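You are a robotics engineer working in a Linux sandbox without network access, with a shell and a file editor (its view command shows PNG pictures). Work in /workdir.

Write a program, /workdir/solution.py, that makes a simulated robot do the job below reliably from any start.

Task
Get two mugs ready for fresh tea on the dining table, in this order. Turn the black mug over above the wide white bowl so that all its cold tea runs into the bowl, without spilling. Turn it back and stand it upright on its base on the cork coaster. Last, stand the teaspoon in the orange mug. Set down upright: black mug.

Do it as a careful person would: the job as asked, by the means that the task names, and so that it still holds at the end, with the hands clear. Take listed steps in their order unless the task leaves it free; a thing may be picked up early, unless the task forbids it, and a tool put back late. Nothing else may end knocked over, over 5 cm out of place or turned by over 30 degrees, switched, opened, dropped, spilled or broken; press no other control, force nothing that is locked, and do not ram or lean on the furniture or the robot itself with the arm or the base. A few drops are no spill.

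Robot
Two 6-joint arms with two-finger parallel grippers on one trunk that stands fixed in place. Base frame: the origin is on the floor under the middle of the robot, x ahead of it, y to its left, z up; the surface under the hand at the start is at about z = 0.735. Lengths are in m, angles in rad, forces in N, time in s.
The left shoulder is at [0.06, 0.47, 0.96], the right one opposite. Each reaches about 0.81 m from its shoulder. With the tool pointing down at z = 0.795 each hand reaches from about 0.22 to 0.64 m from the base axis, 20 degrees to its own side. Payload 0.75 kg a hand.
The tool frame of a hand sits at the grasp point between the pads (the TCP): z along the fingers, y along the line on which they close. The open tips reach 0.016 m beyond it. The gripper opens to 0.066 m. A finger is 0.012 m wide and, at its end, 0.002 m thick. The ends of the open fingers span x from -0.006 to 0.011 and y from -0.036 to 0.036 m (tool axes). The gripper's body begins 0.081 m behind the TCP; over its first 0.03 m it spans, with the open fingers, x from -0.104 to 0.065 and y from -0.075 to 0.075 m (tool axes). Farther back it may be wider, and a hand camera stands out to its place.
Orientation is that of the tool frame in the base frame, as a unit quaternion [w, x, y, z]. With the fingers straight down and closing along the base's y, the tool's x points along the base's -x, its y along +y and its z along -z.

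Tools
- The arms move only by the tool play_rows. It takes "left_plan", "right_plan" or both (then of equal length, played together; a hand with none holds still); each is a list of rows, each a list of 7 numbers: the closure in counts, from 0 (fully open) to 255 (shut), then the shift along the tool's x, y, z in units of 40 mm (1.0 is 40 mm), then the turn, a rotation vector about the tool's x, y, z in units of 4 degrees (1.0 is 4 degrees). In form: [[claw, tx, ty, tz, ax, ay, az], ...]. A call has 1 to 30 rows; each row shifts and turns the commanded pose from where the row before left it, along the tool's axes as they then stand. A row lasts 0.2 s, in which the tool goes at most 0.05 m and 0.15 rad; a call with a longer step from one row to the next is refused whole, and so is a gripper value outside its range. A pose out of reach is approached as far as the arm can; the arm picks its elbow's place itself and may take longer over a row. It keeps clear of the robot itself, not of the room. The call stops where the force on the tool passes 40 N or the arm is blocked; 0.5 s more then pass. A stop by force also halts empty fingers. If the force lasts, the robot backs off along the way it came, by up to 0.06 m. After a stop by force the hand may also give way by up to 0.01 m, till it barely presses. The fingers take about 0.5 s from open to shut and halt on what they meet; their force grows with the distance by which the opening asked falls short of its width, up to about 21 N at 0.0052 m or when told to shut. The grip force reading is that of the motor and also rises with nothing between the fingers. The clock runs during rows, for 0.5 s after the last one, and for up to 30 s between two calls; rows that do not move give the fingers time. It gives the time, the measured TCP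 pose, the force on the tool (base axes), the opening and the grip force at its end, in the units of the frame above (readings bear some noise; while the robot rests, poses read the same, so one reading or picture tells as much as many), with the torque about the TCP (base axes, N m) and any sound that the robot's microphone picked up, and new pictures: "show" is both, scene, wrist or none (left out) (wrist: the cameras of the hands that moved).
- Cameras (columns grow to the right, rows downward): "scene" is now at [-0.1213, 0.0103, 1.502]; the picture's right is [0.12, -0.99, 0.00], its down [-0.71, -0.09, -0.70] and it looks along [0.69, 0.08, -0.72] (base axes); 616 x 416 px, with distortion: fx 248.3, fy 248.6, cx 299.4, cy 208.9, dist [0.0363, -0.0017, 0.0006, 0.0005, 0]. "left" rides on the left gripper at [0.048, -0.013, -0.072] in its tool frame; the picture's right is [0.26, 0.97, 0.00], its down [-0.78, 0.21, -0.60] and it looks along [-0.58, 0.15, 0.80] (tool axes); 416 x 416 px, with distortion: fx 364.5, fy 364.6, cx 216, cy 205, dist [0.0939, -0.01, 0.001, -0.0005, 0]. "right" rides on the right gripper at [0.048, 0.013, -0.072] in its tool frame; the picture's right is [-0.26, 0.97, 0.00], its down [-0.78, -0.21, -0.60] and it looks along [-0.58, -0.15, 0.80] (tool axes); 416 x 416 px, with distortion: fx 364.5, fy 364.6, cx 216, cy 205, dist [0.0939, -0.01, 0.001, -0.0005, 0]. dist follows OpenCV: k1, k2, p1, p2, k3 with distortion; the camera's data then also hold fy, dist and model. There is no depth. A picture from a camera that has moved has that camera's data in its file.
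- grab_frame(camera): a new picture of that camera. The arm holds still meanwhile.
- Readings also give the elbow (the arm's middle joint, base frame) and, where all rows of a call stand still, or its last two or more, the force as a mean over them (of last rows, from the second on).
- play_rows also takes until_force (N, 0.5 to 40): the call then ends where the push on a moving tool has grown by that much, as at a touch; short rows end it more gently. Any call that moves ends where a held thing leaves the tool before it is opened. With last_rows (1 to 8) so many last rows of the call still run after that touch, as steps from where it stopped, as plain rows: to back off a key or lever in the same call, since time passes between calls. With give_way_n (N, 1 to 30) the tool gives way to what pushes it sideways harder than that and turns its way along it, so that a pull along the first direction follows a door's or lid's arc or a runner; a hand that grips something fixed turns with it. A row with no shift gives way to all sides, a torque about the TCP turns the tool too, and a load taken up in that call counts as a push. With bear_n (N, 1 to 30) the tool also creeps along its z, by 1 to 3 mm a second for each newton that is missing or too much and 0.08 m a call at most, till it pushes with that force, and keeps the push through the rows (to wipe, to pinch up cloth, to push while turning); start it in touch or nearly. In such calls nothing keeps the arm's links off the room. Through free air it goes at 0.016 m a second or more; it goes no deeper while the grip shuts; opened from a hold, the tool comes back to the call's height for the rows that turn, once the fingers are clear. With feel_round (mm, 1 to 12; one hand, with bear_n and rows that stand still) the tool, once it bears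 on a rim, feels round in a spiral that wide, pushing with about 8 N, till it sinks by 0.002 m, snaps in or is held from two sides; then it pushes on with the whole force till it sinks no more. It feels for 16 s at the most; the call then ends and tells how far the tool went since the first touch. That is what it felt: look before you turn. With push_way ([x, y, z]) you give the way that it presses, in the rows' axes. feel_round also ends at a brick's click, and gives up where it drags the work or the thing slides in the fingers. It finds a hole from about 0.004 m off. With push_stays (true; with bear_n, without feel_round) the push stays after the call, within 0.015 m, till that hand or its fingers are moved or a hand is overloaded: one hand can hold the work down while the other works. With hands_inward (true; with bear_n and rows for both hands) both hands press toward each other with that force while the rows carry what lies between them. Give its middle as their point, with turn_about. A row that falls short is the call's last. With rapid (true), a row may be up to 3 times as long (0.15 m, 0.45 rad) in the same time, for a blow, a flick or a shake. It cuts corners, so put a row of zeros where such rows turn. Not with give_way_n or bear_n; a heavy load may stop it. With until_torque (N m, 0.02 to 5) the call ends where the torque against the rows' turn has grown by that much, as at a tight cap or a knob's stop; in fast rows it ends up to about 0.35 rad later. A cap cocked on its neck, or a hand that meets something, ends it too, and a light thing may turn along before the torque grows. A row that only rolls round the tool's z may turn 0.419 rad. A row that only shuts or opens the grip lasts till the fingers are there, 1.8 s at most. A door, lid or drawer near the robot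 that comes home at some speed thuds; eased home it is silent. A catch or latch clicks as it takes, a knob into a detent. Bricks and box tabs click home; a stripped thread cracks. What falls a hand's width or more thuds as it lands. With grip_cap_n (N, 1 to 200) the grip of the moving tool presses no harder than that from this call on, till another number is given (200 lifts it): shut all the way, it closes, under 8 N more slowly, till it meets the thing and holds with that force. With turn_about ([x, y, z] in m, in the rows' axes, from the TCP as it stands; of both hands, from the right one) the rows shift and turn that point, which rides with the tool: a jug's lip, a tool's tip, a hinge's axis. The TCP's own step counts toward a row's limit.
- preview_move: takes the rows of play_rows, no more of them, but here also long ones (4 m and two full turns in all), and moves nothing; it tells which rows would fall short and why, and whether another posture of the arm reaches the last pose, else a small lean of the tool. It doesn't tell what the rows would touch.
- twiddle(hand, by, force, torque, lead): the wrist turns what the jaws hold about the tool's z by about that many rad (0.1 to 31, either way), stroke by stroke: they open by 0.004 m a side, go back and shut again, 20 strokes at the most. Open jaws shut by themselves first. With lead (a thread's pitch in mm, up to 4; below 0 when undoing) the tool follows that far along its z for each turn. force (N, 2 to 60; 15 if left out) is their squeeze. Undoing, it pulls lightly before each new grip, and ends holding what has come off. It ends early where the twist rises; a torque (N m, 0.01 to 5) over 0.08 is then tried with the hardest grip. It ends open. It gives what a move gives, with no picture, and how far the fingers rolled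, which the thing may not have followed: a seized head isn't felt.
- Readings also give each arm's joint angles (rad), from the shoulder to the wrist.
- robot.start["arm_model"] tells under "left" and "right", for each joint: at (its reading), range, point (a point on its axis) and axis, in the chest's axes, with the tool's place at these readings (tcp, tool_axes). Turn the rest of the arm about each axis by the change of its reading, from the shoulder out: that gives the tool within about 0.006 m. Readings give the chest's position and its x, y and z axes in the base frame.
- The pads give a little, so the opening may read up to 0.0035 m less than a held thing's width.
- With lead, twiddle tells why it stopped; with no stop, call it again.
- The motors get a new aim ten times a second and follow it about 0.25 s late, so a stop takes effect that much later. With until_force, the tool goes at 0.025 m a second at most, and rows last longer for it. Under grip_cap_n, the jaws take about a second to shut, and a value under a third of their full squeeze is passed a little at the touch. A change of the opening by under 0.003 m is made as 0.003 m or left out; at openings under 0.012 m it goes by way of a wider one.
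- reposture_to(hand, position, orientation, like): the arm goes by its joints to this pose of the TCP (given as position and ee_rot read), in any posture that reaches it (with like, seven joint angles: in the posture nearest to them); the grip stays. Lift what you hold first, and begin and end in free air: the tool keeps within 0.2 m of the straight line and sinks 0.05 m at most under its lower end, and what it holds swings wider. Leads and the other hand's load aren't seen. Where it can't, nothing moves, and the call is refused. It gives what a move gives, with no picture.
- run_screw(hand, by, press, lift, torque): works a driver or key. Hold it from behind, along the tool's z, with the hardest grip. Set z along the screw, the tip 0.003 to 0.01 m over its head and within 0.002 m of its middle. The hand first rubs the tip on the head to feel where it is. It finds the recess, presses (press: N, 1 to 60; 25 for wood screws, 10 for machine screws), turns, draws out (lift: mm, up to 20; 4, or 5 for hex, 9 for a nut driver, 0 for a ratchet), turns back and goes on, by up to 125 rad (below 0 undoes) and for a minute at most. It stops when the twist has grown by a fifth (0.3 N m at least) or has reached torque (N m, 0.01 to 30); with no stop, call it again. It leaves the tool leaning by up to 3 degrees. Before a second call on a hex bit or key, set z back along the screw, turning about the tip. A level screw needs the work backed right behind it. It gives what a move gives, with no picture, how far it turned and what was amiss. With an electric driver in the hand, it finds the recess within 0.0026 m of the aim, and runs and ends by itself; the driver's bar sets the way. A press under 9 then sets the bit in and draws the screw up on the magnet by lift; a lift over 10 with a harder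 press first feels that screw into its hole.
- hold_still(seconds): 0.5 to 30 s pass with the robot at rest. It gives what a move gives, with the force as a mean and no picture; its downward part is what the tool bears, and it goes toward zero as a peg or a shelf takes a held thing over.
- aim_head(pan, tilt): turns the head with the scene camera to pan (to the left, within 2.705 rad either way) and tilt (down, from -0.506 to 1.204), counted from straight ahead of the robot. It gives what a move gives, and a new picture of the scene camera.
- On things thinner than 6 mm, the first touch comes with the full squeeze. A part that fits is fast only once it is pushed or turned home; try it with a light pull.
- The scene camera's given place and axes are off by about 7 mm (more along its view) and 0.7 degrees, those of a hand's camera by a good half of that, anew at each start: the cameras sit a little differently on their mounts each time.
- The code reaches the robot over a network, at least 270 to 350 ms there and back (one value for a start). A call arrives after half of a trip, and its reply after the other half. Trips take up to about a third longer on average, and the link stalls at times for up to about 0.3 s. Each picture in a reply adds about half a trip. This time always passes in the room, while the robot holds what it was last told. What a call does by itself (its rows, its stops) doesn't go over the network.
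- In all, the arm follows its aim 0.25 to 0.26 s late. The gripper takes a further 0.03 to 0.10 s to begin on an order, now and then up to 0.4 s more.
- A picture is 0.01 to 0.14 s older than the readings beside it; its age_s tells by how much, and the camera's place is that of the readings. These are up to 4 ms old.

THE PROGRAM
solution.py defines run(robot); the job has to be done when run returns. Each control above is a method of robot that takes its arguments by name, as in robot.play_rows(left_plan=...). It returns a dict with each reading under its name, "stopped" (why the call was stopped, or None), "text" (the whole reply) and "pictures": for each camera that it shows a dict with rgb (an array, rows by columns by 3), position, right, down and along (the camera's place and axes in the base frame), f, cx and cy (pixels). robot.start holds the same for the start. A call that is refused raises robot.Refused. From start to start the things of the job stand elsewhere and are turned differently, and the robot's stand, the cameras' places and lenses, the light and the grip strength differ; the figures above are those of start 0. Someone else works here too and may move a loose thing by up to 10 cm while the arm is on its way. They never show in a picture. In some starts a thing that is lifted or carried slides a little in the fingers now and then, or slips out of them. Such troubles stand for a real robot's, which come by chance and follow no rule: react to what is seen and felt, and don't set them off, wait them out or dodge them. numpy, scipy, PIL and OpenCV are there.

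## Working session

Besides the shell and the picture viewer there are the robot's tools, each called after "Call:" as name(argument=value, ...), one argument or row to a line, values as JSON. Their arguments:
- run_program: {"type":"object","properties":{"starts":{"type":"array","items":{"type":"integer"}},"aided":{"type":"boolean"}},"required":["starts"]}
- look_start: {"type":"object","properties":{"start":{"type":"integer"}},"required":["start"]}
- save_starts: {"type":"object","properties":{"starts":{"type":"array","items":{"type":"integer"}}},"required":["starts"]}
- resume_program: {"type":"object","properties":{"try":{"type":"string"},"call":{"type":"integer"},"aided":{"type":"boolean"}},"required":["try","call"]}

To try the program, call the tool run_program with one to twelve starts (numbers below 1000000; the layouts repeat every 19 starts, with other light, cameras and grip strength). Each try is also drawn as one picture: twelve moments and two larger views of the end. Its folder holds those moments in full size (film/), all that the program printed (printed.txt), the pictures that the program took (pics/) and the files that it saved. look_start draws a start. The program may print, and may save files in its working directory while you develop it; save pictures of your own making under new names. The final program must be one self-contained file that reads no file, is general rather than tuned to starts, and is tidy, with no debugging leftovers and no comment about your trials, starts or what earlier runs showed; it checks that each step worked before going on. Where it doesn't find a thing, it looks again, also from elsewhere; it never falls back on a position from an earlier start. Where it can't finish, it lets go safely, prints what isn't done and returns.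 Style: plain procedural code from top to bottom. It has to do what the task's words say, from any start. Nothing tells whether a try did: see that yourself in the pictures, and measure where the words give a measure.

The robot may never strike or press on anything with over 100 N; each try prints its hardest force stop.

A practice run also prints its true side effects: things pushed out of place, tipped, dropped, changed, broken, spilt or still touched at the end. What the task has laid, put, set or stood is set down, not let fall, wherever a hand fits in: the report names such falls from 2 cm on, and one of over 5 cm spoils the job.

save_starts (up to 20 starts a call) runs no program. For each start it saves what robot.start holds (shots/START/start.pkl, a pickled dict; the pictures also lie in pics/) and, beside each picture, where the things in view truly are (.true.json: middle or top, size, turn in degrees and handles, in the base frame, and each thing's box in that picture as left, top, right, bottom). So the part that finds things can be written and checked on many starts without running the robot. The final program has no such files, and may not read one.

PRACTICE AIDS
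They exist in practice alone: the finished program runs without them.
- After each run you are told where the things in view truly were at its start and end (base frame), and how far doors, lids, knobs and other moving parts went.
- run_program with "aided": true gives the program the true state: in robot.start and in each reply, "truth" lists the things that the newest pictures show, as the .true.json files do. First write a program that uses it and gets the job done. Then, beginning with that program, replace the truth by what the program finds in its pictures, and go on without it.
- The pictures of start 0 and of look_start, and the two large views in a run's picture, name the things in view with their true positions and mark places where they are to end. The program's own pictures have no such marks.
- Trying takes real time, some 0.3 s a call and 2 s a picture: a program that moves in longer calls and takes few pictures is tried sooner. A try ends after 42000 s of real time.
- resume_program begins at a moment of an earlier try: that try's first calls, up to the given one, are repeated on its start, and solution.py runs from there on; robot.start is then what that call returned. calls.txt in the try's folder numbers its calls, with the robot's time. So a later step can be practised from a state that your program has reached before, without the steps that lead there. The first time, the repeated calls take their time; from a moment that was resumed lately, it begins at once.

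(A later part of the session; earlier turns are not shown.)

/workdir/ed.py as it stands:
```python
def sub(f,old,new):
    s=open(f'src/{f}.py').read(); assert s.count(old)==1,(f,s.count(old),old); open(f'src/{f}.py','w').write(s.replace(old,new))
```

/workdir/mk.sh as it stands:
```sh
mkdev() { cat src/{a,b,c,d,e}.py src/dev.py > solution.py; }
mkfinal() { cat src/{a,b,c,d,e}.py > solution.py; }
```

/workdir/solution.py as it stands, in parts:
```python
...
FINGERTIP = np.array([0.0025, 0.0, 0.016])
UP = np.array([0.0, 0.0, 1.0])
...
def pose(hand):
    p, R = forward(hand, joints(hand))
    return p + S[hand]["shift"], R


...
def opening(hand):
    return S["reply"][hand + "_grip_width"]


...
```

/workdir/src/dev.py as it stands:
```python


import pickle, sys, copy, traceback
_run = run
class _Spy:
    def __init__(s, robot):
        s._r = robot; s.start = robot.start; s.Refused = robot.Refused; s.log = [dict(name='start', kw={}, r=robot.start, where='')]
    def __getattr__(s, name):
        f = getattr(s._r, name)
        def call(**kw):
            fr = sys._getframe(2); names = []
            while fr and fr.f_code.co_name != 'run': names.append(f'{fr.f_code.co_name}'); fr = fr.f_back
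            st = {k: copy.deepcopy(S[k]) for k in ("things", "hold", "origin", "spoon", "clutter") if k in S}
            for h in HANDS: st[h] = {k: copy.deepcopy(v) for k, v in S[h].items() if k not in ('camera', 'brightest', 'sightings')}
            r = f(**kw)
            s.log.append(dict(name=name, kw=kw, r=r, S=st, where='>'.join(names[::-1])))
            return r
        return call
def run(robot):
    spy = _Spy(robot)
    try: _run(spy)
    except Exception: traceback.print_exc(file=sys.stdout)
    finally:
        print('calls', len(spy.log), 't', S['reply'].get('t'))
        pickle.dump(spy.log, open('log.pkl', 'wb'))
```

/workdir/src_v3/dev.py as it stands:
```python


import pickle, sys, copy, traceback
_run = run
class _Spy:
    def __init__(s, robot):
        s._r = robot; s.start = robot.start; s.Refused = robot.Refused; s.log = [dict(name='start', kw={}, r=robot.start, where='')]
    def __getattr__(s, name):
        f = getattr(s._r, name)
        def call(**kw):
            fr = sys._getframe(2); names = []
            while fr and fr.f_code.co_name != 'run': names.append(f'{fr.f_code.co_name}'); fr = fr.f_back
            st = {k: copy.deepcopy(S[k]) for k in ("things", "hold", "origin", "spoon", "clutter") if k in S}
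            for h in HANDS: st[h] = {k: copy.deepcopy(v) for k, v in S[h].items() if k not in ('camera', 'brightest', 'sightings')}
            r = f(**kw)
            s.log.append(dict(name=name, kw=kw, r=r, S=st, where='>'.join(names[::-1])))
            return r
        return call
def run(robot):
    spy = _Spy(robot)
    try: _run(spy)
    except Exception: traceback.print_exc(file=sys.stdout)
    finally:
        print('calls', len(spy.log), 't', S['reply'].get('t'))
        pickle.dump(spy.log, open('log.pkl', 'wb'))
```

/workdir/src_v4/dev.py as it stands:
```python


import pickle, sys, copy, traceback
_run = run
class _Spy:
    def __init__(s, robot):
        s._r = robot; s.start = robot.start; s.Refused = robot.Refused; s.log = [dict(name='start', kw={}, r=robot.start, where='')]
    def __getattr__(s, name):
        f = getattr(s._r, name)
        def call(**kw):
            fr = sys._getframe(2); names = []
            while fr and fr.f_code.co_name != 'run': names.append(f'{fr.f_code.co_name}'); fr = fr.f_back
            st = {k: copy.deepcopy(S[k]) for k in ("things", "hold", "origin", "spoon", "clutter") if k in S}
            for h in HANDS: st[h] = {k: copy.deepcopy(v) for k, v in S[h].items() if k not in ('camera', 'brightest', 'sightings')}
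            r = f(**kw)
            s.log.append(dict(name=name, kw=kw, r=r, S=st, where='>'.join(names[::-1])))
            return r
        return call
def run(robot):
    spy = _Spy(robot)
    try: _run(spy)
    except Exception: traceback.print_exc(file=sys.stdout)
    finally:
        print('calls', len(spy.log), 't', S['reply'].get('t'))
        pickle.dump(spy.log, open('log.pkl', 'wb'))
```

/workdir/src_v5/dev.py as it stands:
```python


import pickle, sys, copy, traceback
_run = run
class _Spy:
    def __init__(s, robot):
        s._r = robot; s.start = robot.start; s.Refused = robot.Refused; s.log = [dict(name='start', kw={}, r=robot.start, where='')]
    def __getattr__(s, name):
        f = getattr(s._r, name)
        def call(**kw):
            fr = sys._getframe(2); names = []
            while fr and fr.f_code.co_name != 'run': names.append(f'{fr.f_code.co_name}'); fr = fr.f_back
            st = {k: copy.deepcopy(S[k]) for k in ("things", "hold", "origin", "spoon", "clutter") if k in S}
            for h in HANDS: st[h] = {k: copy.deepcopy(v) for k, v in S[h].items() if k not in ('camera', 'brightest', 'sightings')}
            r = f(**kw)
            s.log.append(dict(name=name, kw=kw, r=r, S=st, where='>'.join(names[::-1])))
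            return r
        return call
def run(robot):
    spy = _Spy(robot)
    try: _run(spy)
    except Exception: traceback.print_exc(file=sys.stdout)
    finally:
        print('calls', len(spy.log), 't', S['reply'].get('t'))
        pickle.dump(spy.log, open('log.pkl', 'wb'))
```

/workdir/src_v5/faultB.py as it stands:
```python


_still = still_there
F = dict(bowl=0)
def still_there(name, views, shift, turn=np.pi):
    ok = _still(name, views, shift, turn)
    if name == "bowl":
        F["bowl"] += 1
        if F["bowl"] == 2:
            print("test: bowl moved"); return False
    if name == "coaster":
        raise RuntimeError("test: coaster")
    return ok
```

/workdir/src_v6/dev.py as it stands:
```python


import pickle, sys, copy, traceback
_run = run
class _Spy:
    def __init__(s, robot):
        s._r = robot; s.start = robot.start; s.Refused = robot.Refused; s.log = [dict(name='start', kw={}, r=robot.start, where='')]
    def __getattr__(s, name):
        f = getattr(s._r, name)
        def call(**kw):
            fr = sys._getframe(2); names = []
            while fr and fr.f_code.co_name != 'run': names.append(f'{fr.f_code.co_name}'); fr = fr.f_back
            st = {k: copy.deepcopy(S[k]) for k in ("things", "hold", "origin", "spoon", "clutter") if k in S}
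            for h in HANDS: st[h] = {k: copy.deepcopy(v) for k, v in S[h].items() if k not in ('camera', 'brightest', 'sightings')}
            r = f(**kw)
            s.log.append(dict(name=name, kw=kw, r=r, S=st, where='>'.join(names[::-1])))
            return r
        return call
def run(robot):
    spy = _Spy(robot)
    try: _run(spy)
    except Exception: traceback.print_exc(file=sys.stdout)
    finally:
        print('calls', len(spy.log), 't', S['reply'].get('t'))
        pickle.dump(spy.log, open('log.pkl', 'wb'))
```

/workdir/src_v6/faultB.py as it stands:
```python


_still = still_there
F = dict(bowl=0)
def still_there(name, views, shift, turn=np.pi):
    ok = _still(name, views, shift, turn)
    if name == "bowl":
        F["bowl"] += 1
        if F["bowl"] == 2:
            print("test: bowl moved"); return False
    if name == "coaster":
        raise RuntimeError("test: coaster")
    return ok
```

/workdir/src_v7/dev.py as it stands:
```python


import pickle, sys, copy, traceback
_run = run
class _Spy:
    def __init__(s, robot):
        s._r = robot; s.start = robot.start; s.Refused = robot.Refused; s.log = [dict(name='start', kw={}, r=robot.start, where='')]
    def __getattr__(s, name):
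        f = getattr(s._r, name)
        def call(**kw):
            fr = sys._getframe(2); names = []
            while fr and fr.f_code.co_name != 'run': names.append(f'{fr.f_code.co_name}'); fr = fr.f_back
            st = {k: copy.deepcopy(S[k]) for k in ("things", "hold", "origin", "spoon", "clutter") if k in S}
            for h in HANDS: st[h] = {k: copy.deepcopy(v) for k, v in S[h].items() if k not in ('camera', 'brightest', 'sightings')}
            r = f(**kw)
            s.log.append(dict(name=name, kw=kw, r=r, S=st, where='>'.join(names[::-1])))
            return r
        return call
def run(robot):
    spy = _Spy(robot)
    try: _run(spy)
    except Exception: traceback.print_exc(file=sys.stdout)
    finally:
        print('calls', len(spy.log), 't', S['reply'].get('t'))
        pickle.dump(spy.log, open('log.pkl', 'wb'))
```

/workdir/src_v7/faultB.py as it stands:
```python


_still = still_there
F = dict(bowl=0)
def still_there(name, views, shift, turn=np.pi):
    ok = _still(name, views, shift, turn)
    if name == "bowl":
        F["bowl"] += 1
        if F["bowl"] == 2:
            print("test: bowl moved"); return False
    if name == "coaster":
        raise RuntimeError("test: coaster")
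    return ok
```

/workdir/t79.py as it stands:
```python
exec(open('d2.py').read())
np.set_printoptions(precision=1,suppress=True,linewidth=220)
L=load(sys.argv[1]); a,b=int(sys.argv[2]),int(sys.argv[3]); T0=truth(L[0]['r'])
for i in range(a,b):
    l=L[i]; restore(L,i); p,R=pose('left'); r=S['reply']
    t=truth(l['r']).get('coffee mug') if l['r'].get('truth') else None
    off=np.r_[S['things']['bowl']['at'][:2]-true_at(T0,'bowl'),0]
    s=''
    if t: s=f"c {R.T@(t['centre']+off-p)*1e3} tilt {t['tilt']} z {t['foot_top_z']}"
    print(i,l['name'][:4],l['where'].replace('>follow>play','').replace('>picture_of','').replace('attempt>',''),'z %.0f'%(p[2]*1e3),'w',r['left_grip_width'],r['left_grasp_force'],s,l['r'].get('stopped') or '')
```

```bash
cd /workdir; python t79.py 034_start5 10 60 | cut -c1-200; cat > src/faultC.py <<'E'


_pinch, _note, _check, _pick, _seen = pinch_pose, note_hold, check_pinch, pick_up_mug, seen_hold
F = dict(n=0)
def pick_up_mug():
    F["n"] += 1; F["first"] = True
    _pick()
def pinch_pose(at, azimuth, side):
    p, R = _pinch(at, azimuth, side)
    return p + UP * (0.021 if F["n"] < 3 else 0), R
def note_hold(base, up, handle):
    _note(base + UP * (0.021 if F["n"] < 3 and F["first"] else 0), up, handle); F["first"] = False
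def seen_hold(views):
    base, up, handle = _seen(views); p, R = pose("left")
    print("depth", round((0.092 - (p + R @ FINGERTIP - base) @ up) * 1e3, 1), "tilt", round(np.degrees(np.arccos(up[2]))), "w", opening("left"))
    return base, up, handle
def check_pinch(views):
    if F["n"] == 2 and sys._getframe(1).f_code.co_name == "pick_up_mug":
        return
    _check(views)
def stand_spoon():
    pass
E
cat src/{a,b,c,d,e}.py src/dev.py src/faultC.py > solution.py
```

```text
10 grab empty_mug>pick_up_mug>both_views>wrist_view z 863 w 0.066 0.1 c [-46.6  45.6  69.4] tilt 0 z [0.735, 0.827] 
11 grab empty_mug>pick_up_mug>both_views>scene_view z 863 w 0.066 0.1 c [-46.6  45.6  69.4] tilt 0 z [0.735, 0.827] 
12 play empty_mug>pick_up_mug>go_straight z 851 w 0.032 0.0 c [-40.6  50.2  58.5] tilt 0 z [0.735, 0.827] 
13 play empty_mug>pick_up_mug>go_straight z 816 w 0.032 0.1 c [-27.3  49.6  25.6] tilt 0 z [0.735, 0.827] 
14 play empty_mug>pick_up_mug>set_claw>play z 815 w 0.0068 27.2 c [-28.3  49.5  23.4] tilt 2 z [0.735, 0.829] 
15 play empty_mug>pick_up_mug>go_straight z 858 w 0.0054 26.7 c [-24.4  50.6  29.2] tilt 6 z [0.768, 0.874] 
16 grab empty_mug>pick_up_mug>both_views>wrist_view z 858 w 0.0054 26.7 c [-24.1  49.7  29.3] tilt 6 z [0.769, 0.874] 
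17 grab empty_mug>pick_up_mug>both_views>scene_view z 858 w 0.0054 26.7 c [-23.7  49.7  28.4] tilt 6 z [0.769, 0.875] 
18 play empty_mug>begin_pouring>watch>swing>turn_joints z 860 w 0.0054 27.5 c [-24.5  49.8  28.6] tilt 6 z [0.77, 0.876] 
19 play empty_mug>begin_pouring>carry>rise>go_straight z 943 w 0.0 21.1 c [-66.3   4.4 148.1] tilt 0 z [0.735, 0.827] stopped in row 4 (left hand): the held thing left the tool; the commanded pose is 
20 hold recover z 943 w 0.0 21.3 c [-66.3   4.4 148.1] tilt 0 z [0.735, 0.827] 
21 play recover>relax z 943 w 0.0 20.9 c [-66.3   4.4 148.1] tilt 0 z [0.735, 0.827] 
22 play recover>set_claw>play z 943 w 0.0381 0.1 c [-66.3   4.4 148.1] tilt 0 z [0.735, 0.827] 
23 play recover>relax z 943 w 0.0381 0.0 c [-66.3   4.4 148.1] tilt 0 z [0.735, 0.827] 
24 play recover>set_claw>play z 943 w 0.0381 0.0 c [-66.3   4.4 148.1] tilt 0 z [0.735, 0.827] 
25 play recover>park>rise>go_straight z 998 w 0.0381 0.0 c [-88.1   5.1 198. ] tilt 0 z [0.735, 0.827] 
26 play recover>park>swing>turn_joints z 1151 w 0.066 0.0 c [-134.5 -393.7  378.2] tilt 0 z [0.735, 0.827] 
27 play recover>park>swing>turn_joints z 1151 w 0.066 0.0 c [-137.9 -394.1  377.3] tilt 0 z [0.735, 0.827] 
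28 grab empty_mug>pick_up_mug>search>scene_view z 1151 w 0.066 0.0 c [-137.9 -394.1  377.3] tilt 0 z [0.735, 0.827] 
29 play empty_mug>pick_up_mug>watch>swing>turn_joints z 1151 w 0.066 0.0 c [-138.2 -395.3  376.4] tilt 0 z [0.735, 0.827] 
30 play empty_mug>pick_up_mug>swing>turn_joints z 1049 w 0.066 0.1 c [-171.6   25.4  254.3] tilt 0 z [0.735, 0.827] 
31 play empty_mug>pick_up_mug>swing>turn_joints z 953 w 0.066 0.0 c [-91.8 -41.4 148.1] tilt 0 z [0.735, 0.827] 
32 grab empty_mug>pick_up_mug>both_views>wrist_view z 953 w 0.066 0.0 c [-92.2 -39.9 148. ] tilt 0 z [0.735, 0.827] 
33 grab empty_mug>pick_up_mug>both_views>scene_view z 953 w 0.066 0.0 c [-92.2 -39.9 148. ] tilt 0 z [0.735, 0.827] 
34 play empty_mug>pick_up_mug>swing>turn_joints z 958 w 0.066 0.0 c [ 66.6  70.1 151.8] tilt 0 z [0.735, 0.827] 
35 play empty_mug>pick_up_mug>swing>turn_joints z 965 w 0.066 0.0 c [-98.   39.7 158.1] tilt 0 z [0.735, 0.827] 
36 grab empty_mug>pick_up_mug>both_views>wrist_view z 965 w 0.066 0.0 c [-97.9  39.9 158. ] tilt 0 z [0.735, 0.827] 
37 grab empty_mug>pick_up_mug>both_views>scene_view z 965 w 0.066 0.0 c [-97.9  39.9 158. ] tilt 0 z [0.735, 0.827] 
38 play empty_mug>pick_up_mug>go_straight z 863 w 0.066 0.1 c [-48.9  47.3  67.8] tilt 0 z [0.735, 0.827] 
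39 grab empty_mug>pick_up_mug>both_views>wrist_view z 863 w 0.066 0.1 c [-48.6  47.2  68.1] tilt 0 z [0.735, 0.827] 
40 grab empty_mug>pick_up_mug>both_views>scene_view z 863 w 0.066 0.1 c [-48.6  47.2  68.1] tilt 0 z [0.735, 0.827] 
41 play empty_mug>pick_up_mug>go_straight z 853 w 0.032 0.0 c [-43.1  43.7  59.2] tilt 0 z [0.735, 0.827] 
42 play empty_mug>pick_up_mug>go_straight z 815 w 0.032 0.0 c [-28.   42.9  24.5] tilt 0 z [0.735, 0.827] 
43 play empty_mug>pick_up_mug>set_claw>play z 814 w 0.0065 27.1 c [-30.3  44.4  21.2] tilt 3 z [0.733, 0.831] 
44 play empty_mug>pick_up_mug>go_straight z 855 w 0.0061 27.2 c [-28.1  44.1  24.3] tilt 5 z [0.769, 0.872] 
45 grab empty_mug>pick_up_mug>both_views>wrist_view z 855 w 0.0061 27.2 c [-28.1  44.1  24.3] tilt 5 z [0.77, 0.873] 
46 grab empty_mug>pick_up_mug>both_views>scene_view z 855 w 0.0061 27.2 c [-27.7  44.1  23.4] tilt 5 z [0.77, 0.873] 
47 play empty_mug>begin_pouring>watch>swing>turn_joints z 858 w 0.0061 27.2 c [-29.5  44.5  24.6] tilt 5 z [0.771, 0.874] 
48 play empty_mug>begin_pouring>carry>rise>go_straight z 936 w 0.0061 27.5 c [-28.8  44.   24.3] tilt 5 z [0.85, 0.953] 
49 play empty_mug>begin_pouring>carry z 940 w 0.0058 26.8 c [-27.5  44.   27.6] tilt 8 z [0.848, 0.96] 
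50 play empty_mug>begin_pouring>carry>go_straight z 939 w 0.0051 27.1 c [-25.5  44.5  30.4] tilt 12 z [0.842, 0.96] 
51 grab empty_mug>begin_pouring>both_views>wrist_view z 939 w 0.0051 27.1 c [-25.5  44.5  30.4] tilt 12 z [0.842, 0.96] 
52 grab empty_mug>begin_pouring>both_views>scene_view z 939 w 0.0051 27.1 c [-23.2  42.6  31.5] tilt 12 z [0.842, 0.96] 
53 play empty_mug>begin_pouring>tip_mug z 949 w 0.0051 26.8 c [-24.   44.2  32.2] tilt 35 z [0.822, 0.972] 
54 grab empty_mug>begin_pouring>both_views>wrist_view z 949 w 0.0051 26.8 c [-24.6  44.5  32.9] tilt 35 z [0.821, 0.971] 
55 grab empty_mug>begin_pouring>both_views>scene_view z 949 w 0.0051 26.8 c [-22.1  47.9  33.5] tilt 35 z [0.82, 0.971] 
56 play empty_mug>finish_pouring>tip_mug z 947 w 0.0051 26.7 c [-20.3  47.5  32.8] tilt 52 z [0.805, 0.972] 
57 play empty_mug>finish_pouring>tip_mug z 934 w 0.0051 26.4 c [-17.6  46.2  31.6] tilt 80 z [0.816, 0.949] 
58 play empty_mug>finish_pouring>tip_mug z 921 w 0.0051 26.9 c [-16.3  42.3  31.6] tilt 105 z [0.844, 0.959] 
59 play empty_mug>finish_pouring>tip_mug z 950 w 0.0051 27.0 c [-15.7  40.8  30. ] tilt 129 z [0.882, 1.04] 
```

Call:
run_program(
  starts=[7,13,16,18],
  aided=true,
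)

```text
start 7: the program ran to its end; ended at 256 s after 153 calls; force stops 0; side effects: none; picture: runs/035_start7/film.png
truly, at the start (base frame, m): coffee mug middle [0.311, 0.125, 0.781], turned 106.0 degrees; noodle bowl middle [0.498, 0.035, 0.773], turned 0.0 degrees; cork coaster middle [0.63, 0.262, 0.738], turned 176.0 degrees; teaspoon middle [0.353, -0.274, 0.74], turned -56.0 degrees; autumn mug middle [0.537, -0.208, 0.788], turned -164.0 degrees; plastic box lid middle [0.625, -0.425, 0.988], turned 130.0 degrees; oilcloth clip middle [0.232, -0.38, 0.723], turned 90.0 degrees
truly, at the end (base frame, m): coffee mug middle [0.607, 0.261, 0.787], turned 170.0 degrees; noodle bowl middle [0.498, 0.035, 0.773], turned 0.0 degrees; cork coaster middle [0.63, 0.262, 0.738], turned 176.0 degrees; teaspoon middle [0.353, -0.274, 0.74], turned -56.0 degrees; autumn mug middle [0.537, -0.208, 0.788], turned -164.0 degrees; plastic box lid middle [0.625, -0.425, 0.988], turned 130.0 degrees; plastic tub middle [0.445, -0.51, 0.805], turned 90.0 degrees; oilcloth clip middle [0.232, -0.38, 0.723], turned 90.0 degrees
depth 14.1 tilt 6 w 0.0043
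Trouble: the black mug has slid in the fingers
depth 7.3 tilt 1 w 0.0053
Trouble: the black mug has slid in the fingers
depth 26.6 tilt 8 w 0.0056
depth 24.8 tilt 8 w 0.0053
depth 24.7 tilt 12 w 0.0046
depth 27.0 tilt 4 w 0.0046
The job is done.
calls 154 t 256.2

start 13: the program ran to its end; ended at 255 s after 149 calls; force stops 0; side effects: none; picture: runs/035_start13/film.png
truly, at the start (base frame, m): coffee mug middle [0.331, 0.179, 0.781], turned -34.0 degrees; noodle bowl middle [0.472, -0.022, 0.773], turned 15.0 degrees; cork coaster middle [0.625, 0.295, 0.738], turned -86.0 degrees; teaspoon middle [0.338, -0.287, 0.74], turned 67.0 degrees; autumn mug middle [0.566, -0.228, 0.788], turned -12.0 degrees; oilcloth clip middle [0.232, -0.38, 0.723], turned 90.0 degrees; plastic box lid middle [0.625, -0.425, 0.988], turned 130.0 degrees
truly, at the end (base frame, m): coffee mug middle [0.609, 0.303, 0.787], turned 123.0 degrees; noodle bowl middle [0.472, -0.022, 0.773], turned 15.0 degrees; cork coaster middle [0.625, 0.295, 0.738], turned -86.0 degrees; teaspoon middle [0.338, -0.287, 0.74], turned 67.0 degrees; autumn mug middle [0.566, -0.228, 0.788], turned -12.0 degrees; plastic box lid middle [0.625, -0.425, 0.988], turned 130.0 degrees; plastic tub middle [0.445, -0.51, 0.805], turned 90.0 degrees; oilcloth clip middle [0.232, -0.38, 0.723], turned 90.0 degrees
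depth 11.2 tilt 0 w 0.0052
Trouble: the black mug has slid in the fingers
depth 7.7 tilt 4 w 0.0051
Trouble: the black mug has slid in the fingers
depth 30.4 tilt 2 w 0.0068
depth 27.0 tilt 2 w 0.0066
depth 28.4 tilt 7 w 0.0064
depth 26.8 tilt 3 w 0.0064
The job is done.
calls 150 t 255.1

start 16: the program ran to its end; ended at 249 s after 148 calls; force stops 0; side effects: none; picture: runs/035_start16/film.png
truly, at the start (base frame, m): coffee mug middle [0.327, 0.145, 0.781], turned 38.0 degrees; noodle bowl middle [0.537, -0.027, 0.773], turned -73.0 degrees; cork coaster middle [0.576, 0.194, 0.738], turned -93.0 degrees; teaspoon middle [0.357, -0.176, 0.74], turned 173.0 degrees; autumn mug middle [0.506, -0.233, 0.788], turned -85.0 degrees; oilcloth clip middle [0.232, -0.38, 0.723], turned 90.0 degrees; plastic box lid middle [0.625, -0.425, 0.988], turned 130.0 degrees
truly, at the end (base frame, m): coffee mug middle [0.566, 0.204, 0.787], turned 113.0 degrees; noodle bowl middle [0.537, -0.027, 0.773], turned -73.0 degrees; cork coaster middle [0.576, 0.193, 0.738], turned -93.0 degrees; teaspoon middle [0.357, -0.176, 0.74], turned 173.0 degrees; autumn mug middle [0.506, -0.233, 0.788], turned -85.0 degrees; plastic box lid middle [0.625, -0.425, 0.988], turned 130.0 degrees; plastic tub middle [0.445, -0.51, 0.805], turned 90.0 degrees; oilcloth clip middle [0.232, -0.38, 0.723], turned 90.0 degrees
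depth 8.0 tilt 2 w 0.0052
Trouble: the black mug has slid in the fingers
depth 8.4 tilt 3 w 0.0052
Trouble: the black mug has slid in the fingers
depth 32.3 tilt 3 w 0.007
depth 27.1 tilt 4 w 0.007
depth 30.0 tilt 12 w 0.0053
depth 27.8 tilt 3 w 0.0051
The job is done.
calls 149 t 249.0

start 18: the program ran to its end; ended at 245 s after 150 calls; force stops 0; side effects: none; picture: runs/035_start18/film.png
truly, at the start (base frame, m): coffee mug middle [0.354, 0.211, 0.781], turned -8.0 degrees; noodle bowl middle [0.417, 0.032, 0.773], turned 5.0 degrees; cork coaster middle [0.581, 0.352, 0.738], turned 115.0 degrees; teaspoon middle [0.389, -0.218, 0.74], turned -131.0 degrees; autumn mug middle [0.552, -0.182, 0.788], turned 166.0 degrees; oilcloth clip middle [0.232, -0.33, 0.723], turned 90.0 degrees
truly, at the end (base frame, m): coffee mug middle [0.566, 0.36, 0.787], turned 136.0 degrees; noodle bowl middle [0.417, 0.032, 0.773], turned 5.0 degrees; cork coaster middle [0.582, 0.351, 0.738], turned 114.0 degrees; teaspoon middle [0.389, -0.218, 0.74], turned -131.0 degrees; autumn mug middle [0.552, -0.182, 0.788], turned 166.0 degrees; plastic tub middle [0.445, -0.46, 0.805], turned 90.0 degrees; plastic box lid middle [0.625, -0.375, 0.988], turned 130.0 degrees; oilcloth clip middle [0.232, -0.33, 0.723], turned 90.0 degrees
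depth 12.4 tilt 3 w 0.0051
Trouble: the black mug has slid in the fingers
depth 6.5 tilt 1 w 0.0053
Trouble: the black mug has slid in the fingers
depth 27.7 tilt 3 w 0.0072
depth 26.0 tilt 2 w 0.0072
depth 25.5 tilt 9 w 0.0063
depth 24.3 tilt 4 w 0.0063
The job is done.
calls 151 t 244.5
```

```bash
cd /workdir; cat > src/faultD.py <<'E'


_seen = seen_hold
def seen_hold(views):
    base, up, handle = _seen(views); p, R = pose("left")
    print("depth", round((0.092 - (p + R @ FINGERTIP - base) @ up) * 1e3, 1), "tilt", round(np.degrees(np.arccos(up[2]))), "w", opening("left"))
    return base, up, handle
def tip_mug(*a):
    call("hold_still", seconds=0.5); call("hold_still", seconds=0.5)
    raise SystemExit
_run2 = run
def run(robot):
    try: _run2(robot)
    except SystemExit: pass
E
cat src/{a,b,c,d,e}.py src/dev.py src/faultD.py > solution.py
```

```text
(no output)
```

Call:
run_program(
  starts=[0,1,2,3,4,6,8,9,10,11,12,14],
  aided=true,
)

```text
start 0: the program ran to its end; ended at 46 s after 25 calls; force stops 0; side effects: mug is still touched; picture: runs/036_start0/film.png
truly, at the start (base frame, m): coffee mug middle [0.44, 0.146, 0.781], turned -170.0 degrees; noodle bowl middle [0.419, -0.019, 0.773], turned -172.0 degrees; cork coaster middle [0.504, 0.291, 0.738], turned -117.0 degrees; teaspoon middle [0.355, -0.296, 0.74], turned -7.0 degrees; autumn mug middle [0.508, -0.197, 0.788], turned 16.0 degrees; plastic box lid middle [0.575, -0.425, 0.988], turned 130.0 degrees
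truly, at the end (base frame, m): coffee mug middle [0.376, -0.005, 0.919], turned -134.0 degrees; noodle bowl middle [0.419, -0.019, 0.773], turned -172.0 degrees; cork coaster middle [0.504, 0.291, 0.738], turned -117.0 degrees; teaspoon middle [0.355, -0.296, 0.74], turned -7.0 degrees; autumn mug middle [0.508, -0.197, 0.788], turned 16.0 degrees; plastic tub middle [0.395, -0.51, 0.805], turned 90.0 degrees; round trivet middle [0.722, 0.061, 0.739], turned 90.0 degrees; plastic box lid middle [0.575, -0.425, 0.988], turned 130.0 degrees
depth 27.2 tilt 4 w 0.0061
depth 27.0 tilt 4 w 0.0059
calls 26 t 46.2

start 1: the program ran to its end; ended at 51 s after 26 calls; force stops 0; side effects: mug is still touched; picture: runs/036_start1/film.png
truly, at the start (base frame, m): coffee mug middle [0.477, 0.201, 0.781], turned -50.0 degrees; noodle bowl middle [0.435, -0.007, 0.773], turned 1.0 degrees; cork coaster middle [0.621, 0.27, 0.738], turned 110.0 degrees; teaspoon middle [0.371, -0.232, 0.74], turned -29.0 degrees; autumn mug middle [0.527, -0.172, 0.788], turned 16.0 degrees; oilcloth clip middle [0.232, -0.38, 0.723], turned 90.0 degrees; plastic box lid middle [0.625, -0.425, 0.988], turned 130.0 degrees
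truly, at the end (base frame, m): coffee mug middle [0.409, 0.0, 0.914], turned -79.0 degrees; noodle bowl middle [0.435, -0.007, 0.773], turned 1.0 degrees; cork coaster middle [0.621, 0.27, 0.738], turned 110.0 degrees; teaspoon middle [0.371, -0.232, 0.74], turned -29.0 degrees; autumn mug middle [0.527, -0.172, 0.788], turned 16.0 degrees; oilcloth clip middle [0.232, -0.38, 0.723], turned 90.0 degrees; round trivet middle [0.772, 0.061, 0.739], turned 90.0 degrees; plastic tub middle [0.445, -0.51, 0.805], turned 90.0 degrees
depth 32.3 tilt 5 w 0.0058
depth 30.0 tilt 7 w 0.0058
calls 27 t 50.4

start 2: the program ran to its end; ended at 44 s after 25 calls; force stops 0; side effects: mug is still touched; picture: runs/036_start2/film.png
truly, at the start (base frame, m): coffee mug middle [0.324, -0.025, 0.781], turned 151.0 degrees; noodle bowl middle [0.543, -0.065, 0.773], turned -109.0 degrees; cork coaster middle [0.537, 0.224, 0.738], turned 15.0 degrees; teaspoon middle [0.332, -0.351, 0.74], turned 61.0 degrees; autumn mug middle [0.578, -0.272, 0.788], turned 116.0 degrees
truly, at the end (base frame, m): coffee mug middle [0.431, 0.032, 0.898], turned 162.0 degrees; noodle bowl middle [0.543, -0.065, 0.773], turned -109.0 degrees; cork coaster middle [0.537, 0.224, 0.738], turned 15.0 degrees; teaspoon middle [0.332, -0.351, 0.74], turned 61.0 degrees; autumn mug middle [0.578, -0.272, 0.788], turned 116.0 degrees; oilcloth clip middle [0.232, -0.43, 0.723], turned 90.0 degrees; round trivet middle [0.772, 0.011, 0.739], turned 90.0 degrees; plastic tub middle [0.445, -0.56, 0.805], turned 90.0 degrees; plastic box lid middle [0.625, -0.475, 0.988], turned 130.0 degrees
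depth 28.8 tilt 1 w 0.0059
depth 24.6 tilt 1 w 0.0057
calls 26 t 43.7

start 3: the program ran to its end; ended at 45 s after 25 calls; force stops 0; side effects: mug is still touched; picture: runs/036_start3/film.png
truly, at the start (base frame, m): coffee mug middle [0.298, 0.166, 0.781], turned -134.0 degrees; noodle bowl middle [0.479, -0.022, 0.773], turned -172.0 degrees; cork coaster middle [0.536, 0.163, 0.738], turned -156.0 degrees; teaspoon middle [0.359, -0.289, 0.74], turned -51.0 degrees; autumn mug middle [0.525, -0.226, 0.788], turned -102.0 degrees; plastic box lid middle [0.625, -0.425, 0.988], turned 130.0 degrees; oilcloth clip middle [0.232, -0.38, 0.723], turned 90.0 degrees
truly, at the end (base frame, m): coffee mug middle [0.42, 0.001, 0.909], turned -103.0 degrees; noodle bowl middle [0.479, -0.022, 0.773], turned -172.0 degrees; cork coaster middle [0.536, 0.163, 0.738], turned -156.0 degrees; teaspoon middle [0.359, -0.289, 0.74], turned -51.0 degrees; autumn mug middle [0.525, -0.226, 0.788], turned -102.0 degrees; oilcloth clip middle [0.232, -0.38, 0.723], turned 90.0 degrees; round trivet middle [0.772, 0.061, 0.739], turned 90.0 degrees; plastic tub middle [0.445, -0.51, 0.805], turned 90.0 degrees; plastic box lid middle [0.625, -0.425, 0.988], turned 130.0 degrees
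depth 28.3 tilt 4 w 0.0054
depth 29.8 tilt 5 w 0.0053
calls 26 t 44.9

start 4: the program ran to its end; ended at 51 s after 26 calls; force stops 0; side effects: mug is still touched; picture: runs/036_start4/film.png
truly, at the start (base frame, m): coffee mug middle [0.539, 0.254, 0.781], turned -24.0 degrees; noodle bowl middle [0.553, 0.013, 0.773], turned -9.0 degrees; cork coaster middle [0.586, 0.389, 0.738], turned 1.0 degrees; teaspoon middle [0.386, -0.123, 0.74], turned -162.0 degrees; autumn mug middle [0.618, -0.162, 0.788], turned 162.0 degrees; oilcloth clip middle [0.282, -0.33, 0.723], turned 90.0 degrees
truly, at the end (base frame, m): coffee mug middle [0.485, 0.051, 0.909], turned -50.0 degrees; noodle bowl middle [0.553, 0.013, 0.773], turned -9.0 degrees; cork coaster middle [0.586, 0.389, 0.738], turned 1.0 degrees; teaspoon middle [0.386, -0.123, 0.74], turned -162.0 degrees; autumn mug middle [0.618, -0.162, 0.788], turned 162.0 degrees; oilcloth clip middle [0.282, -0.33, 0.723], turned 90.0 degrees; round trivet middle [0.822, 0.111, 0.739], turned 90.0 degrees; plastic tub middle [0.495, -0.46, 0.805], turned 90.0 degrees; plastic box lid middle [0.675, -0.375, 0.988], turned 130.0 degrees
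depth 26.2 tilt 3 w 0.0067
depth 24.0 tilt 7 w 0.0067
calls 27 t 51.3

start 6: the program ran to its end; ended at 44 s after 25 calls; force stops 0; side effects: mug is still touched; picture: runs/036_start6/film.png
truly, at the start (base frame, m): coffee mug middle [0.415, 0.151, 0.781], turned 43.0 degrees; noodle bowl middle [0.448, -0.071, 0.773], turned -88.0 degrees; cork coaster middle [0.565, 0.315, 0.738], turned -67.0 degrees; teaspoon middle [0.414, -0.41, 0.74], turned -40.0 degrees; autumn mug middle [0.515, -0.256, 0.788], turned 173.0 degrees
truly, at the end (base frame, m): coffee mug middle [0.39, 0.017, 0.903], turned 77.0 degrees; noodle bowl middle [0.448, -0.071, 0.773], turned -88.0 degrees; cork coaster middle [0.565, 0.315, 0.738], turned -67.0 degrees; teaspoon middle [0.414, -0.41, 0.74], turned -40.0 degrees; autumn mug middle [0.515, -0.256, 0.788], turned 173.0 degrees; oilcloth clip middle [0.282, -0.43, 0.723], turned 90.0 degrees; plastic tub middle [0.495, -0.56, 0.805], turned 90.0 degrees; round trivet middle [0.822, 0.011, 0.739], turned 90.0 degrees
depth 30.7 tilt 4 w 0.0072
depth 23.9 tilt 1 w 0.0072
calls 26 t 44.2

start 8: the program ran to its end; ended at 46 s after 25 calls; force stops 0; side effects: mug is still touched; mug does not stay where it was left; picture: runs/036_start8/film.png
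truly, at the start (base frame, m): coffee mug middle [0.401, 0.169, 0.781], turned 74.0 degrees; noodle bowl middle [0.509, -0.017, 0.773], turned 171.0 degrees; cork coaster middle [0.554, 0.176, 0.738], turned -116.0 degrees; teaspoon middle [0.301, -0.324, 0.74], turned -164.0 degrees; autumn mug middle [0.604, -0.2, 0.788], turned -148.0 degrees; plastic box lid middle [0.625, -0.425, 0.988], turned 130.0 degrees; oilcloth clip middle [0.232, -0.38, 0.723], turned 90.0 degrees
truly, at the end (base frame, m): coffee mug middle [0.449, 0.058, 0.905], turned 83.0 degrees; noodle bowl middle [0.509, -0.017, 0.773], turned 171.0 degrees; cork coaster middle [0.554, 0.176, 0.738], turned -116.0 degrees; teaspoon middle [0.301, -0.324, 0.74], turned -164.0 degrees; autumn mug middle [0.604, -0.2, 0.788], turned -148.0 degrees; oilcloth clip middle [0.232, -0.38, 0.723], turned 90.0 degrees; round trivet middle [0.772, 0.061, 0.739], turned 90.0 degrees; plastic tub middle [0.445, -0.51, 0.805], turned 90.0 degrees; plastic box lid middle [0.625, -0.425, 0.988], turned 130.0 degrees
depth 26.2 tilt 1 w 0.0063
depth 23.9 tilt 1 w 0.0063
calls 26 t 45.3

start 9: the program ran to its end; ended at 48 s after 25 calls; force stops 0; side effects: mug is still touched; picture: runs/036_start9/film.png
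truly, at the start (base frame, m): coffee mug middle [0.385, 0.17, 0.781], turned 132.0 degrees; noodle bowl middle [0.422, -0.028, 0.773], turned -71.0 degrees; cork coaster middle [0.553, 0.162, 0.738], turned -62.0 degrees; teaspoon middle [0.458, -0.283, 0.74], turned -17.0 degrees; autumn mug middle [0.615, -0.208, 0.788], turned 113.0 degrees; oilcloth clip middle [0.232, -0.38, 0.723], turned 90.0 degrees; plastic box lid middle [0.625, -0.425, 0.988], turned 130.0 degrees
truly, at the end (base frame, m): coffee mug middle [0.39, 0.025, 0.906], turned 109.0 degrees; noodle bowl middle [0.422, -0.028, 0.773], turned -71.0 degrees; cork coaster middle [0.553, 0.162, 0.738], turned -62.0 degrees; teaspoon middle [0.458, -0.283, 0.74], turned -17.0 degrees; autumn mug middle [0.615, -0.208, 0.788], turned 113.0 degrees; oilcloth clip middle [0.232, -0.38, 0.723], turned 90.0 degrees; plastic tub middle [0.445, -0.51, 0.805], turned 90.0 degrees; round trivet middle [0.772, 0.061, 0.739], turned 90.0 degrees
depth 28.3 tilt 3 w 0.0076
depth 25.8 tilt 2 w 0.0076
calls 26 t 47.6

start 10: the program ran to its end; ended at 82 s after 49 calls; force stops 0; side effects: mug is still touched; picture: runs/036_start10/film.png
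truly, at the start (base frame, m): coffee mug middle [0.327, 0.149, 0.781], turned -150.0 degrees; noodle bowl middle [0.537, -0.02, 0.773], turned 26.0 degrees; cork coaster middle [0.53, 0.204, 0.738], turned -59.0 degrees; teaspoon middle [0.298, -0.297, 0.74], turned -167.0 degrees; autumn mug middle [0.558, -0.231, 0.788], turned -72.0 degrees; plastic box lid middle [0.625, -0.425, 0.988], turned 130.0 degrees; oilcloth clip middle [0.232, -0.38, 0.723], turned 90.0 degrees
truly, at the end (base frame, m): coffee mug middle [0.455, 0.027, 0.906], turned -107.0 degrees; noodle bowl middle [0.537, -0.02, 0.773], turned 26.0 degrees; cork coaster middle [0.53, 0.204, 0.738], turned -59.0 degrees; teaspoon middle [0.298, -0.297, 0.74], turned -167.0 degrees; autumn mug middle [0.558, -0.231, 0.788], turned -72.0 degrees; oilcloth clip middle [0.232, -0.38, 0.723], turned 90.0 degrees; round trivet middle [0.772, 0.061, 0.739], turned 90.0 degrees; plastic tub middle [0.445, -0.51, 0.805], turned 90.0 degrees; plastic box lid middle [0.625, -0.425, 0.988], turned 130.0 degrees
depth 24.7 tilt 8 w 0.0071
Trouble: the left arm was stopped (stopped in row 4 (left hand): the held thing left the tool; the commanded pose is now the measured one)
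depth 22.9 tilt 11 w 0.0075
depth 25.4 tilt 0 w 0.0075
calls 50 t 81.6

start 11: the program ran to its end; ended at 45 s after 25 calls; force stops 0; side effects: mug is still touched; picture: runs/036_start11/film.png
truly, at the start (base frame, m): coffee mug middle [0.399, 0.207, 0.781], turned -73.0 degrees; noodle bowl middle [0.412, 0.005, 0.773], turned 80.0 degrees; cork coaster middle [0.665, 0.261, 0.738], turned 25.0 degrees; teaspoon middle [0.395, -0.279, 0.74], turned 3.0 degrees; autumn mug middle [0.577, -0.235, 0.788], turned 24.0 degrees; plastic box lid middle [0.625, -0.425, 0.988], turned 130.0 degrees; oilcloth clip middle [0.232, -0.38, 0.723], turned 90.0 degrees
truly, at the end (base frame, m): coffee mug middle [0.386, 0.003, 0.913], turned -104.0 degrees; noodle bowl middle [0.412, 0.005, 0.773], turned 80.0 degrees; cork coaster middle [0.665, 0.261, 0.738], turned 25.0 degrees; teaspoon middle [0.395, -0.279, 0.74], turned 3.0 degrees; autumn mug middle [0.577, -0.235, 0.788], turned 24.0 degrees; oilcloth clip middle [0.232, -0.38, 0.723], turned 90.0 degrees; round trivet middle [0.772, 0.061, 0.739], turned 90.0 degrees; plastic tub middle [0.445, -0.51, 0.805], turned 90.0 degrees
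depth 29.4 tilt 1 w 0.0073
depth 28.6 tilt 3 w 0.007
calls 26 t 45.2

start 12: the program ran to its end; ended at 44 s after 26 calls; force stops 0; side effects: mug is still touched; picture: runs/036_start12/film.png
truly, at the start (base frame, m): coffee mug middle [0.357, 0.144, 0.781], turned -110.0 degrees; noodle bowl middle [0.551, -0.001, 0.773], turned -79.0 degrees; cork coaster middle [0.508, 0.393, 0.738], turned 173.0 degrees; teaspoon middle [0.318, -0.136, 0.74], turned 94.0 degrees; autumn mug middle [0.588, -0.239, 0.788], turned -130.0 degrees; plastic box lid middle [0.625, -0.375, 0.988], turned 130.0 degrees; oilcloth clip middle [0.232, -0.33, 0.723], turned 90.0 degrees; plastic tub middle [0.445, -0.46, 0.805], turned 90.0 degrees
truly, at the end (base frame, m): coffee mug middle [0.464, 0.036, 0.909], turned -96.0 degrees; noodle bowl middle [0.551, -0.001, 0.773], turned -79.0 degrees; cork coaster middle [0.508, 0.393, 0.738], turned 173.0 degrees; teaspoon middle [0.318, -0.136, 0.74], turned 94.0 degrees; autumn mug middle [0.588, -0.239, 0.788], turned -130.0 degrees; oilcloth clip middle [0.232, -0.33, 0.723], turned 90.0 degrees; round trivet middle [0.772, 0.111, 0.739], turned 90.0 degrees; plastic tub middle [0.445, -0.46, 0.805], turned 90.0 degrees; plastic box lid middle [0.625, -0.375, 0.988], turned 130.0 degrees
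depth 27.2 tilt 3 w 0.0061
depth 25.3 tilt 5 w 0.0061
calls 27 t 43.9

start 14: the program ran to its end; ended at 46 s after 28 calls; force stops 0; side effects: mug is still touched; picture: runs/036_start14/film.png
truly, at the start (base frame, m): coffee mug middle [0.425, 0.186, 0.781], turned -148.0 degrees; noodle bowl middle [0.46, -0.028, 0.773], turned 167.0 degrees; cork coaster middle [0.626, 0.309, 0.738], turned 117.0 degrees; teaspoon middle [0.404, -0.244, 0.74], turned 153.0 degrees; autumn mug middle [0.625, -0.242, 0.788], turned 14.0 degrees; oilcloth clip middle [0.232, -0.38, 0.723], turned 90.0 degrees; plastic box lid middle [0.625, -0.425, 0.988], turned 130.0 degrees; plastic tub middle [0.445, -0.51, 0.805], turned 90.0 degrees
truly, at the end (base frame, m): coffee mug middle [0.404, -0.001, 0.91], turned -105.0 degrees; noodle bowl middle [0.46, -0.028, 0.773], turned 167.0 degrees; cork coaster middle [0.626, 0.309, 0.738], turned 117.0 degrees; teaspoon middle [0.404, -0.244, 0.74], turned 153.0 degrees; autumn mug middle [0.625, -0.242, 0.788], turned 14.0 degrees; oilcloth clip middle [0.232, -0.38, 0.723], turned 90.0 degrees; plastic tub middle [0.445, -0.51, 0.805], turned 90.0 degrees; round trivet middle [0.772, 0.061, 0.739], turned 90.0 degrees; plastic box lid middle [0.625, -0.425, 0.988], turned 130.0 degrees
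depth 26.8 tilt 9 w 0.0052
depth 25.4 tilt 6 w 0.0052
calls 29 t 45.9
```

```bash
cd /workdir; python - <<'E'
from ed import sub
sub('d', "LEAST_DEPTH = 0.015", "LEAST_DEPTH = 0.017")
E
cat src/{a,b,c,d,e}.py src/dev.py src/faultB.py > solution.py
```

```text
(no output)
```

Call:
run_program(
  starts=[17,2],
  aided=true,
)

```text
start 17: the program ran to its end; ended at 267 s after 147 calls; force stops 0; side effects: none; picture: runs/037_start17/film.png
truly, at the start (base frame, m): coffee mug middle [0.353, 0.243, 0.781], turned -151.0 degrees; noodle bowl middle [0.409, -0.025, 0.773], turned 160.0 degrees; cork coaster middle [0.631, 0.281, 0.738], turned -126.0 degrees; teaspoon middle [0.422, -0.216, 0.74], turned -137.0 degrees; autumn mug middle [0.629, -0.241, 0.788], turned 163.0 degrees; oilcloth clip middle [0.232, -0.38, 0.723], turned 90.0 degrees; plastic box lid middle [0.625, -0.425, 0.988], turned 130.0 degrees
truly, at the end (base frame, m): coffee mug middle [0.369, 0.242, 0.781], turned -127.0 degrees; noodle bowl middle [0.409, -0.025, 0.773], turned 160.0 degrees; cork coaster middle [0.631, 0.281, 0.738], turned -126.0 degrees; teaspoon middle [0.422, -0.216, 0.74], turned -137.0 degrees; autumn mug middle [0.629, -0.241, 0.788], turned 163.0 degrees; plastic box lid middle [0.625, -0.425, 0.988], turned 130.0 degrees; plastic tub middle [0.445, -0.51, 0.805], turned 90.0 degrees; oilcloth clip middle [0.232, -0.38, 0.723], turned 90.0 degrees
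test: bowl moved
Trouble: test: coaster
Trouble: test: coaster
Trouble: test: coaster
Trouble: test: coaster
Trouble: test: coaster
Trouble: test: coaster
Trouble: test: coaster
Trouble: test: coaster
Not done: stand the black mug on the coaster; stand the teaspoon in the orange mug
calls 148 t 266.9

start 2: the program ran to its end; ended at 251 s after 144 calls; force stops 0; side effects: none; picture: runs/037_start2/film.png
truly, at the start (base frame, m): coffee mug middle [0.324, -0.025, 0.781], turned 151.0 degrees; noodle bowl middle [0.543, -0.065, 0.773], turned -109.0 degrees; cork coaster middle [0.537, 0.224, 0.738], turned 15.0 degrees; teaspoon middle [0.332, -0.351, 0.74], turned 61.0 degrees; autumn mug middle [0.578, -0.272, 0.788], turned 116.0 degrees
truly, at the end (base frame, m): coffee mug middle [0.321, -0.032, 0.781], turned 159.0 degrees; noodle bowl middle [0.543, -0.065, 0.773], turned -109.0 degrees; cork coaster middle [0.537, 0.224, 0.738], turned 15.0 degrees; teaspoon middle [0.332, -0.351, 0.74], turned 61.0 degrees; autumn mug middle [0.578, -0.272, 0.788], turned 116.0 degrees; plastic box lid middle [0.625, -0.475, 0.988], turned 130.0 degrees; plastic tub middle [0.445, -0.56, 0.805], turned 90.0 degrees; oilcloth clip middle [0.232, -0.43, 0.723], turned 90.0 degrees
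test: bowl moved
Trouble: test: coaster
Trouble: test: coaster
Trouble: test: coaster
Trouble: test: coaster
Trouble: test: coaster
Trouble: test: coaster
Trouble: test: coaster
Trouble: test: coaster
Not done: stand the black mug on the coaster; stand the teaspoon in the orange mug
calls 145 t 250.8
```

```bash
cd /workdir; . ./mk.sh; mkfinal; cp solution.py final_v3.py; rm -rf src_v8; cp -r src src_v8; python -c "import ast;ast.parse(open('solution.py').read())"; python -m pyflakes solution.py 2>/dev/null; diff final_v2.py final_v3.py; wc -l solution.py
```

```text
581c581
<     spread = np.array([0.2, 0.2, 1e-6, 0.004, 0.004, 0.004])
---
>     spread = np.array([0.2, 0.2, 1e-6, 0.004, 0.004, 0.012])
873a874
> LEAST_DEPTH = 0.017
915,916c916,917
< def measure_hold(views):
<     """See how the mug has swung and slid in the fingers."""
---
> def seen_hold(views):
>     """The held mug's base, axis and handle as the views show them, after it has swung and slid in the fingers."""
919c920,930
<     note_hold(base, turn @ R @ hold["up"], turn @ R @ hold["handle"])
---
>     return base, turn @ R @ hold["up"], turn @ R @ hold["handle"]
> 
> 
> def check_pinch(views):
>     """A mug that has slid down until it hangs by its very rim is put back, to be taken anew."""
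>     base, up, handle = seen_hold(views)
>     p, R = pose("left")
>     if SIZE["black mug"][1] - (p + R @ FINGERTIP - base) @ up < LEAST_DEPTH:
>         note_hold(base, up, handle)
>         put_mug_back()
>         raise RuntimeError("the black mug has slid in the fingers")
923c934
<     search("black mug")
---
>     watch("right", search("black mug")["at"])
945c956
<     S["hold"] = dict(side=side, taken_from=at)
---
>     S["hold"] = dict(side=side, azimuth=azimuth, taken_from=at)
951a963
>     check_pinch(both_views("right"))
1044c1056,1058
<         if still_there("bowl", both_views("right"), 0.012):
---
>         views = both_views("right")
>         check_pinch(views)
>         if still_there("bowl", views, 0.012):
1101a1116,1123
> def put_mug_back():
>     at, azimuth = S["hold"]["taken_from"], S["hold"]["azimuth"]
>     p, R = stand_pose(at, azimuth, 0)
>     if np.linalg.norm(p - pose("left")[0]) > 0.06:
>         carry(above("left", p, R, 0.11), R)
>     set_mug_down(at, azimuth, 0)
> 
> 
1109c1131
<         measure_hold(views)
---
>         note_hold(*seen_hold(views))
1117c1139
<             measure_hold(views)
---
>             note_hold(*seen_hold(views))
1307,1311c1329
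<         at = S["hold"]["taken_from"]
<         azimuth, share = choose_stand(at)
<         p, R = stand_pose(at, azimuth, share)
<         carry(above("left", p, R, 0.11), R)
<         set_mug_down(at, azimuth, share)
---
>         put_mug_back()
1356 solution.py
```

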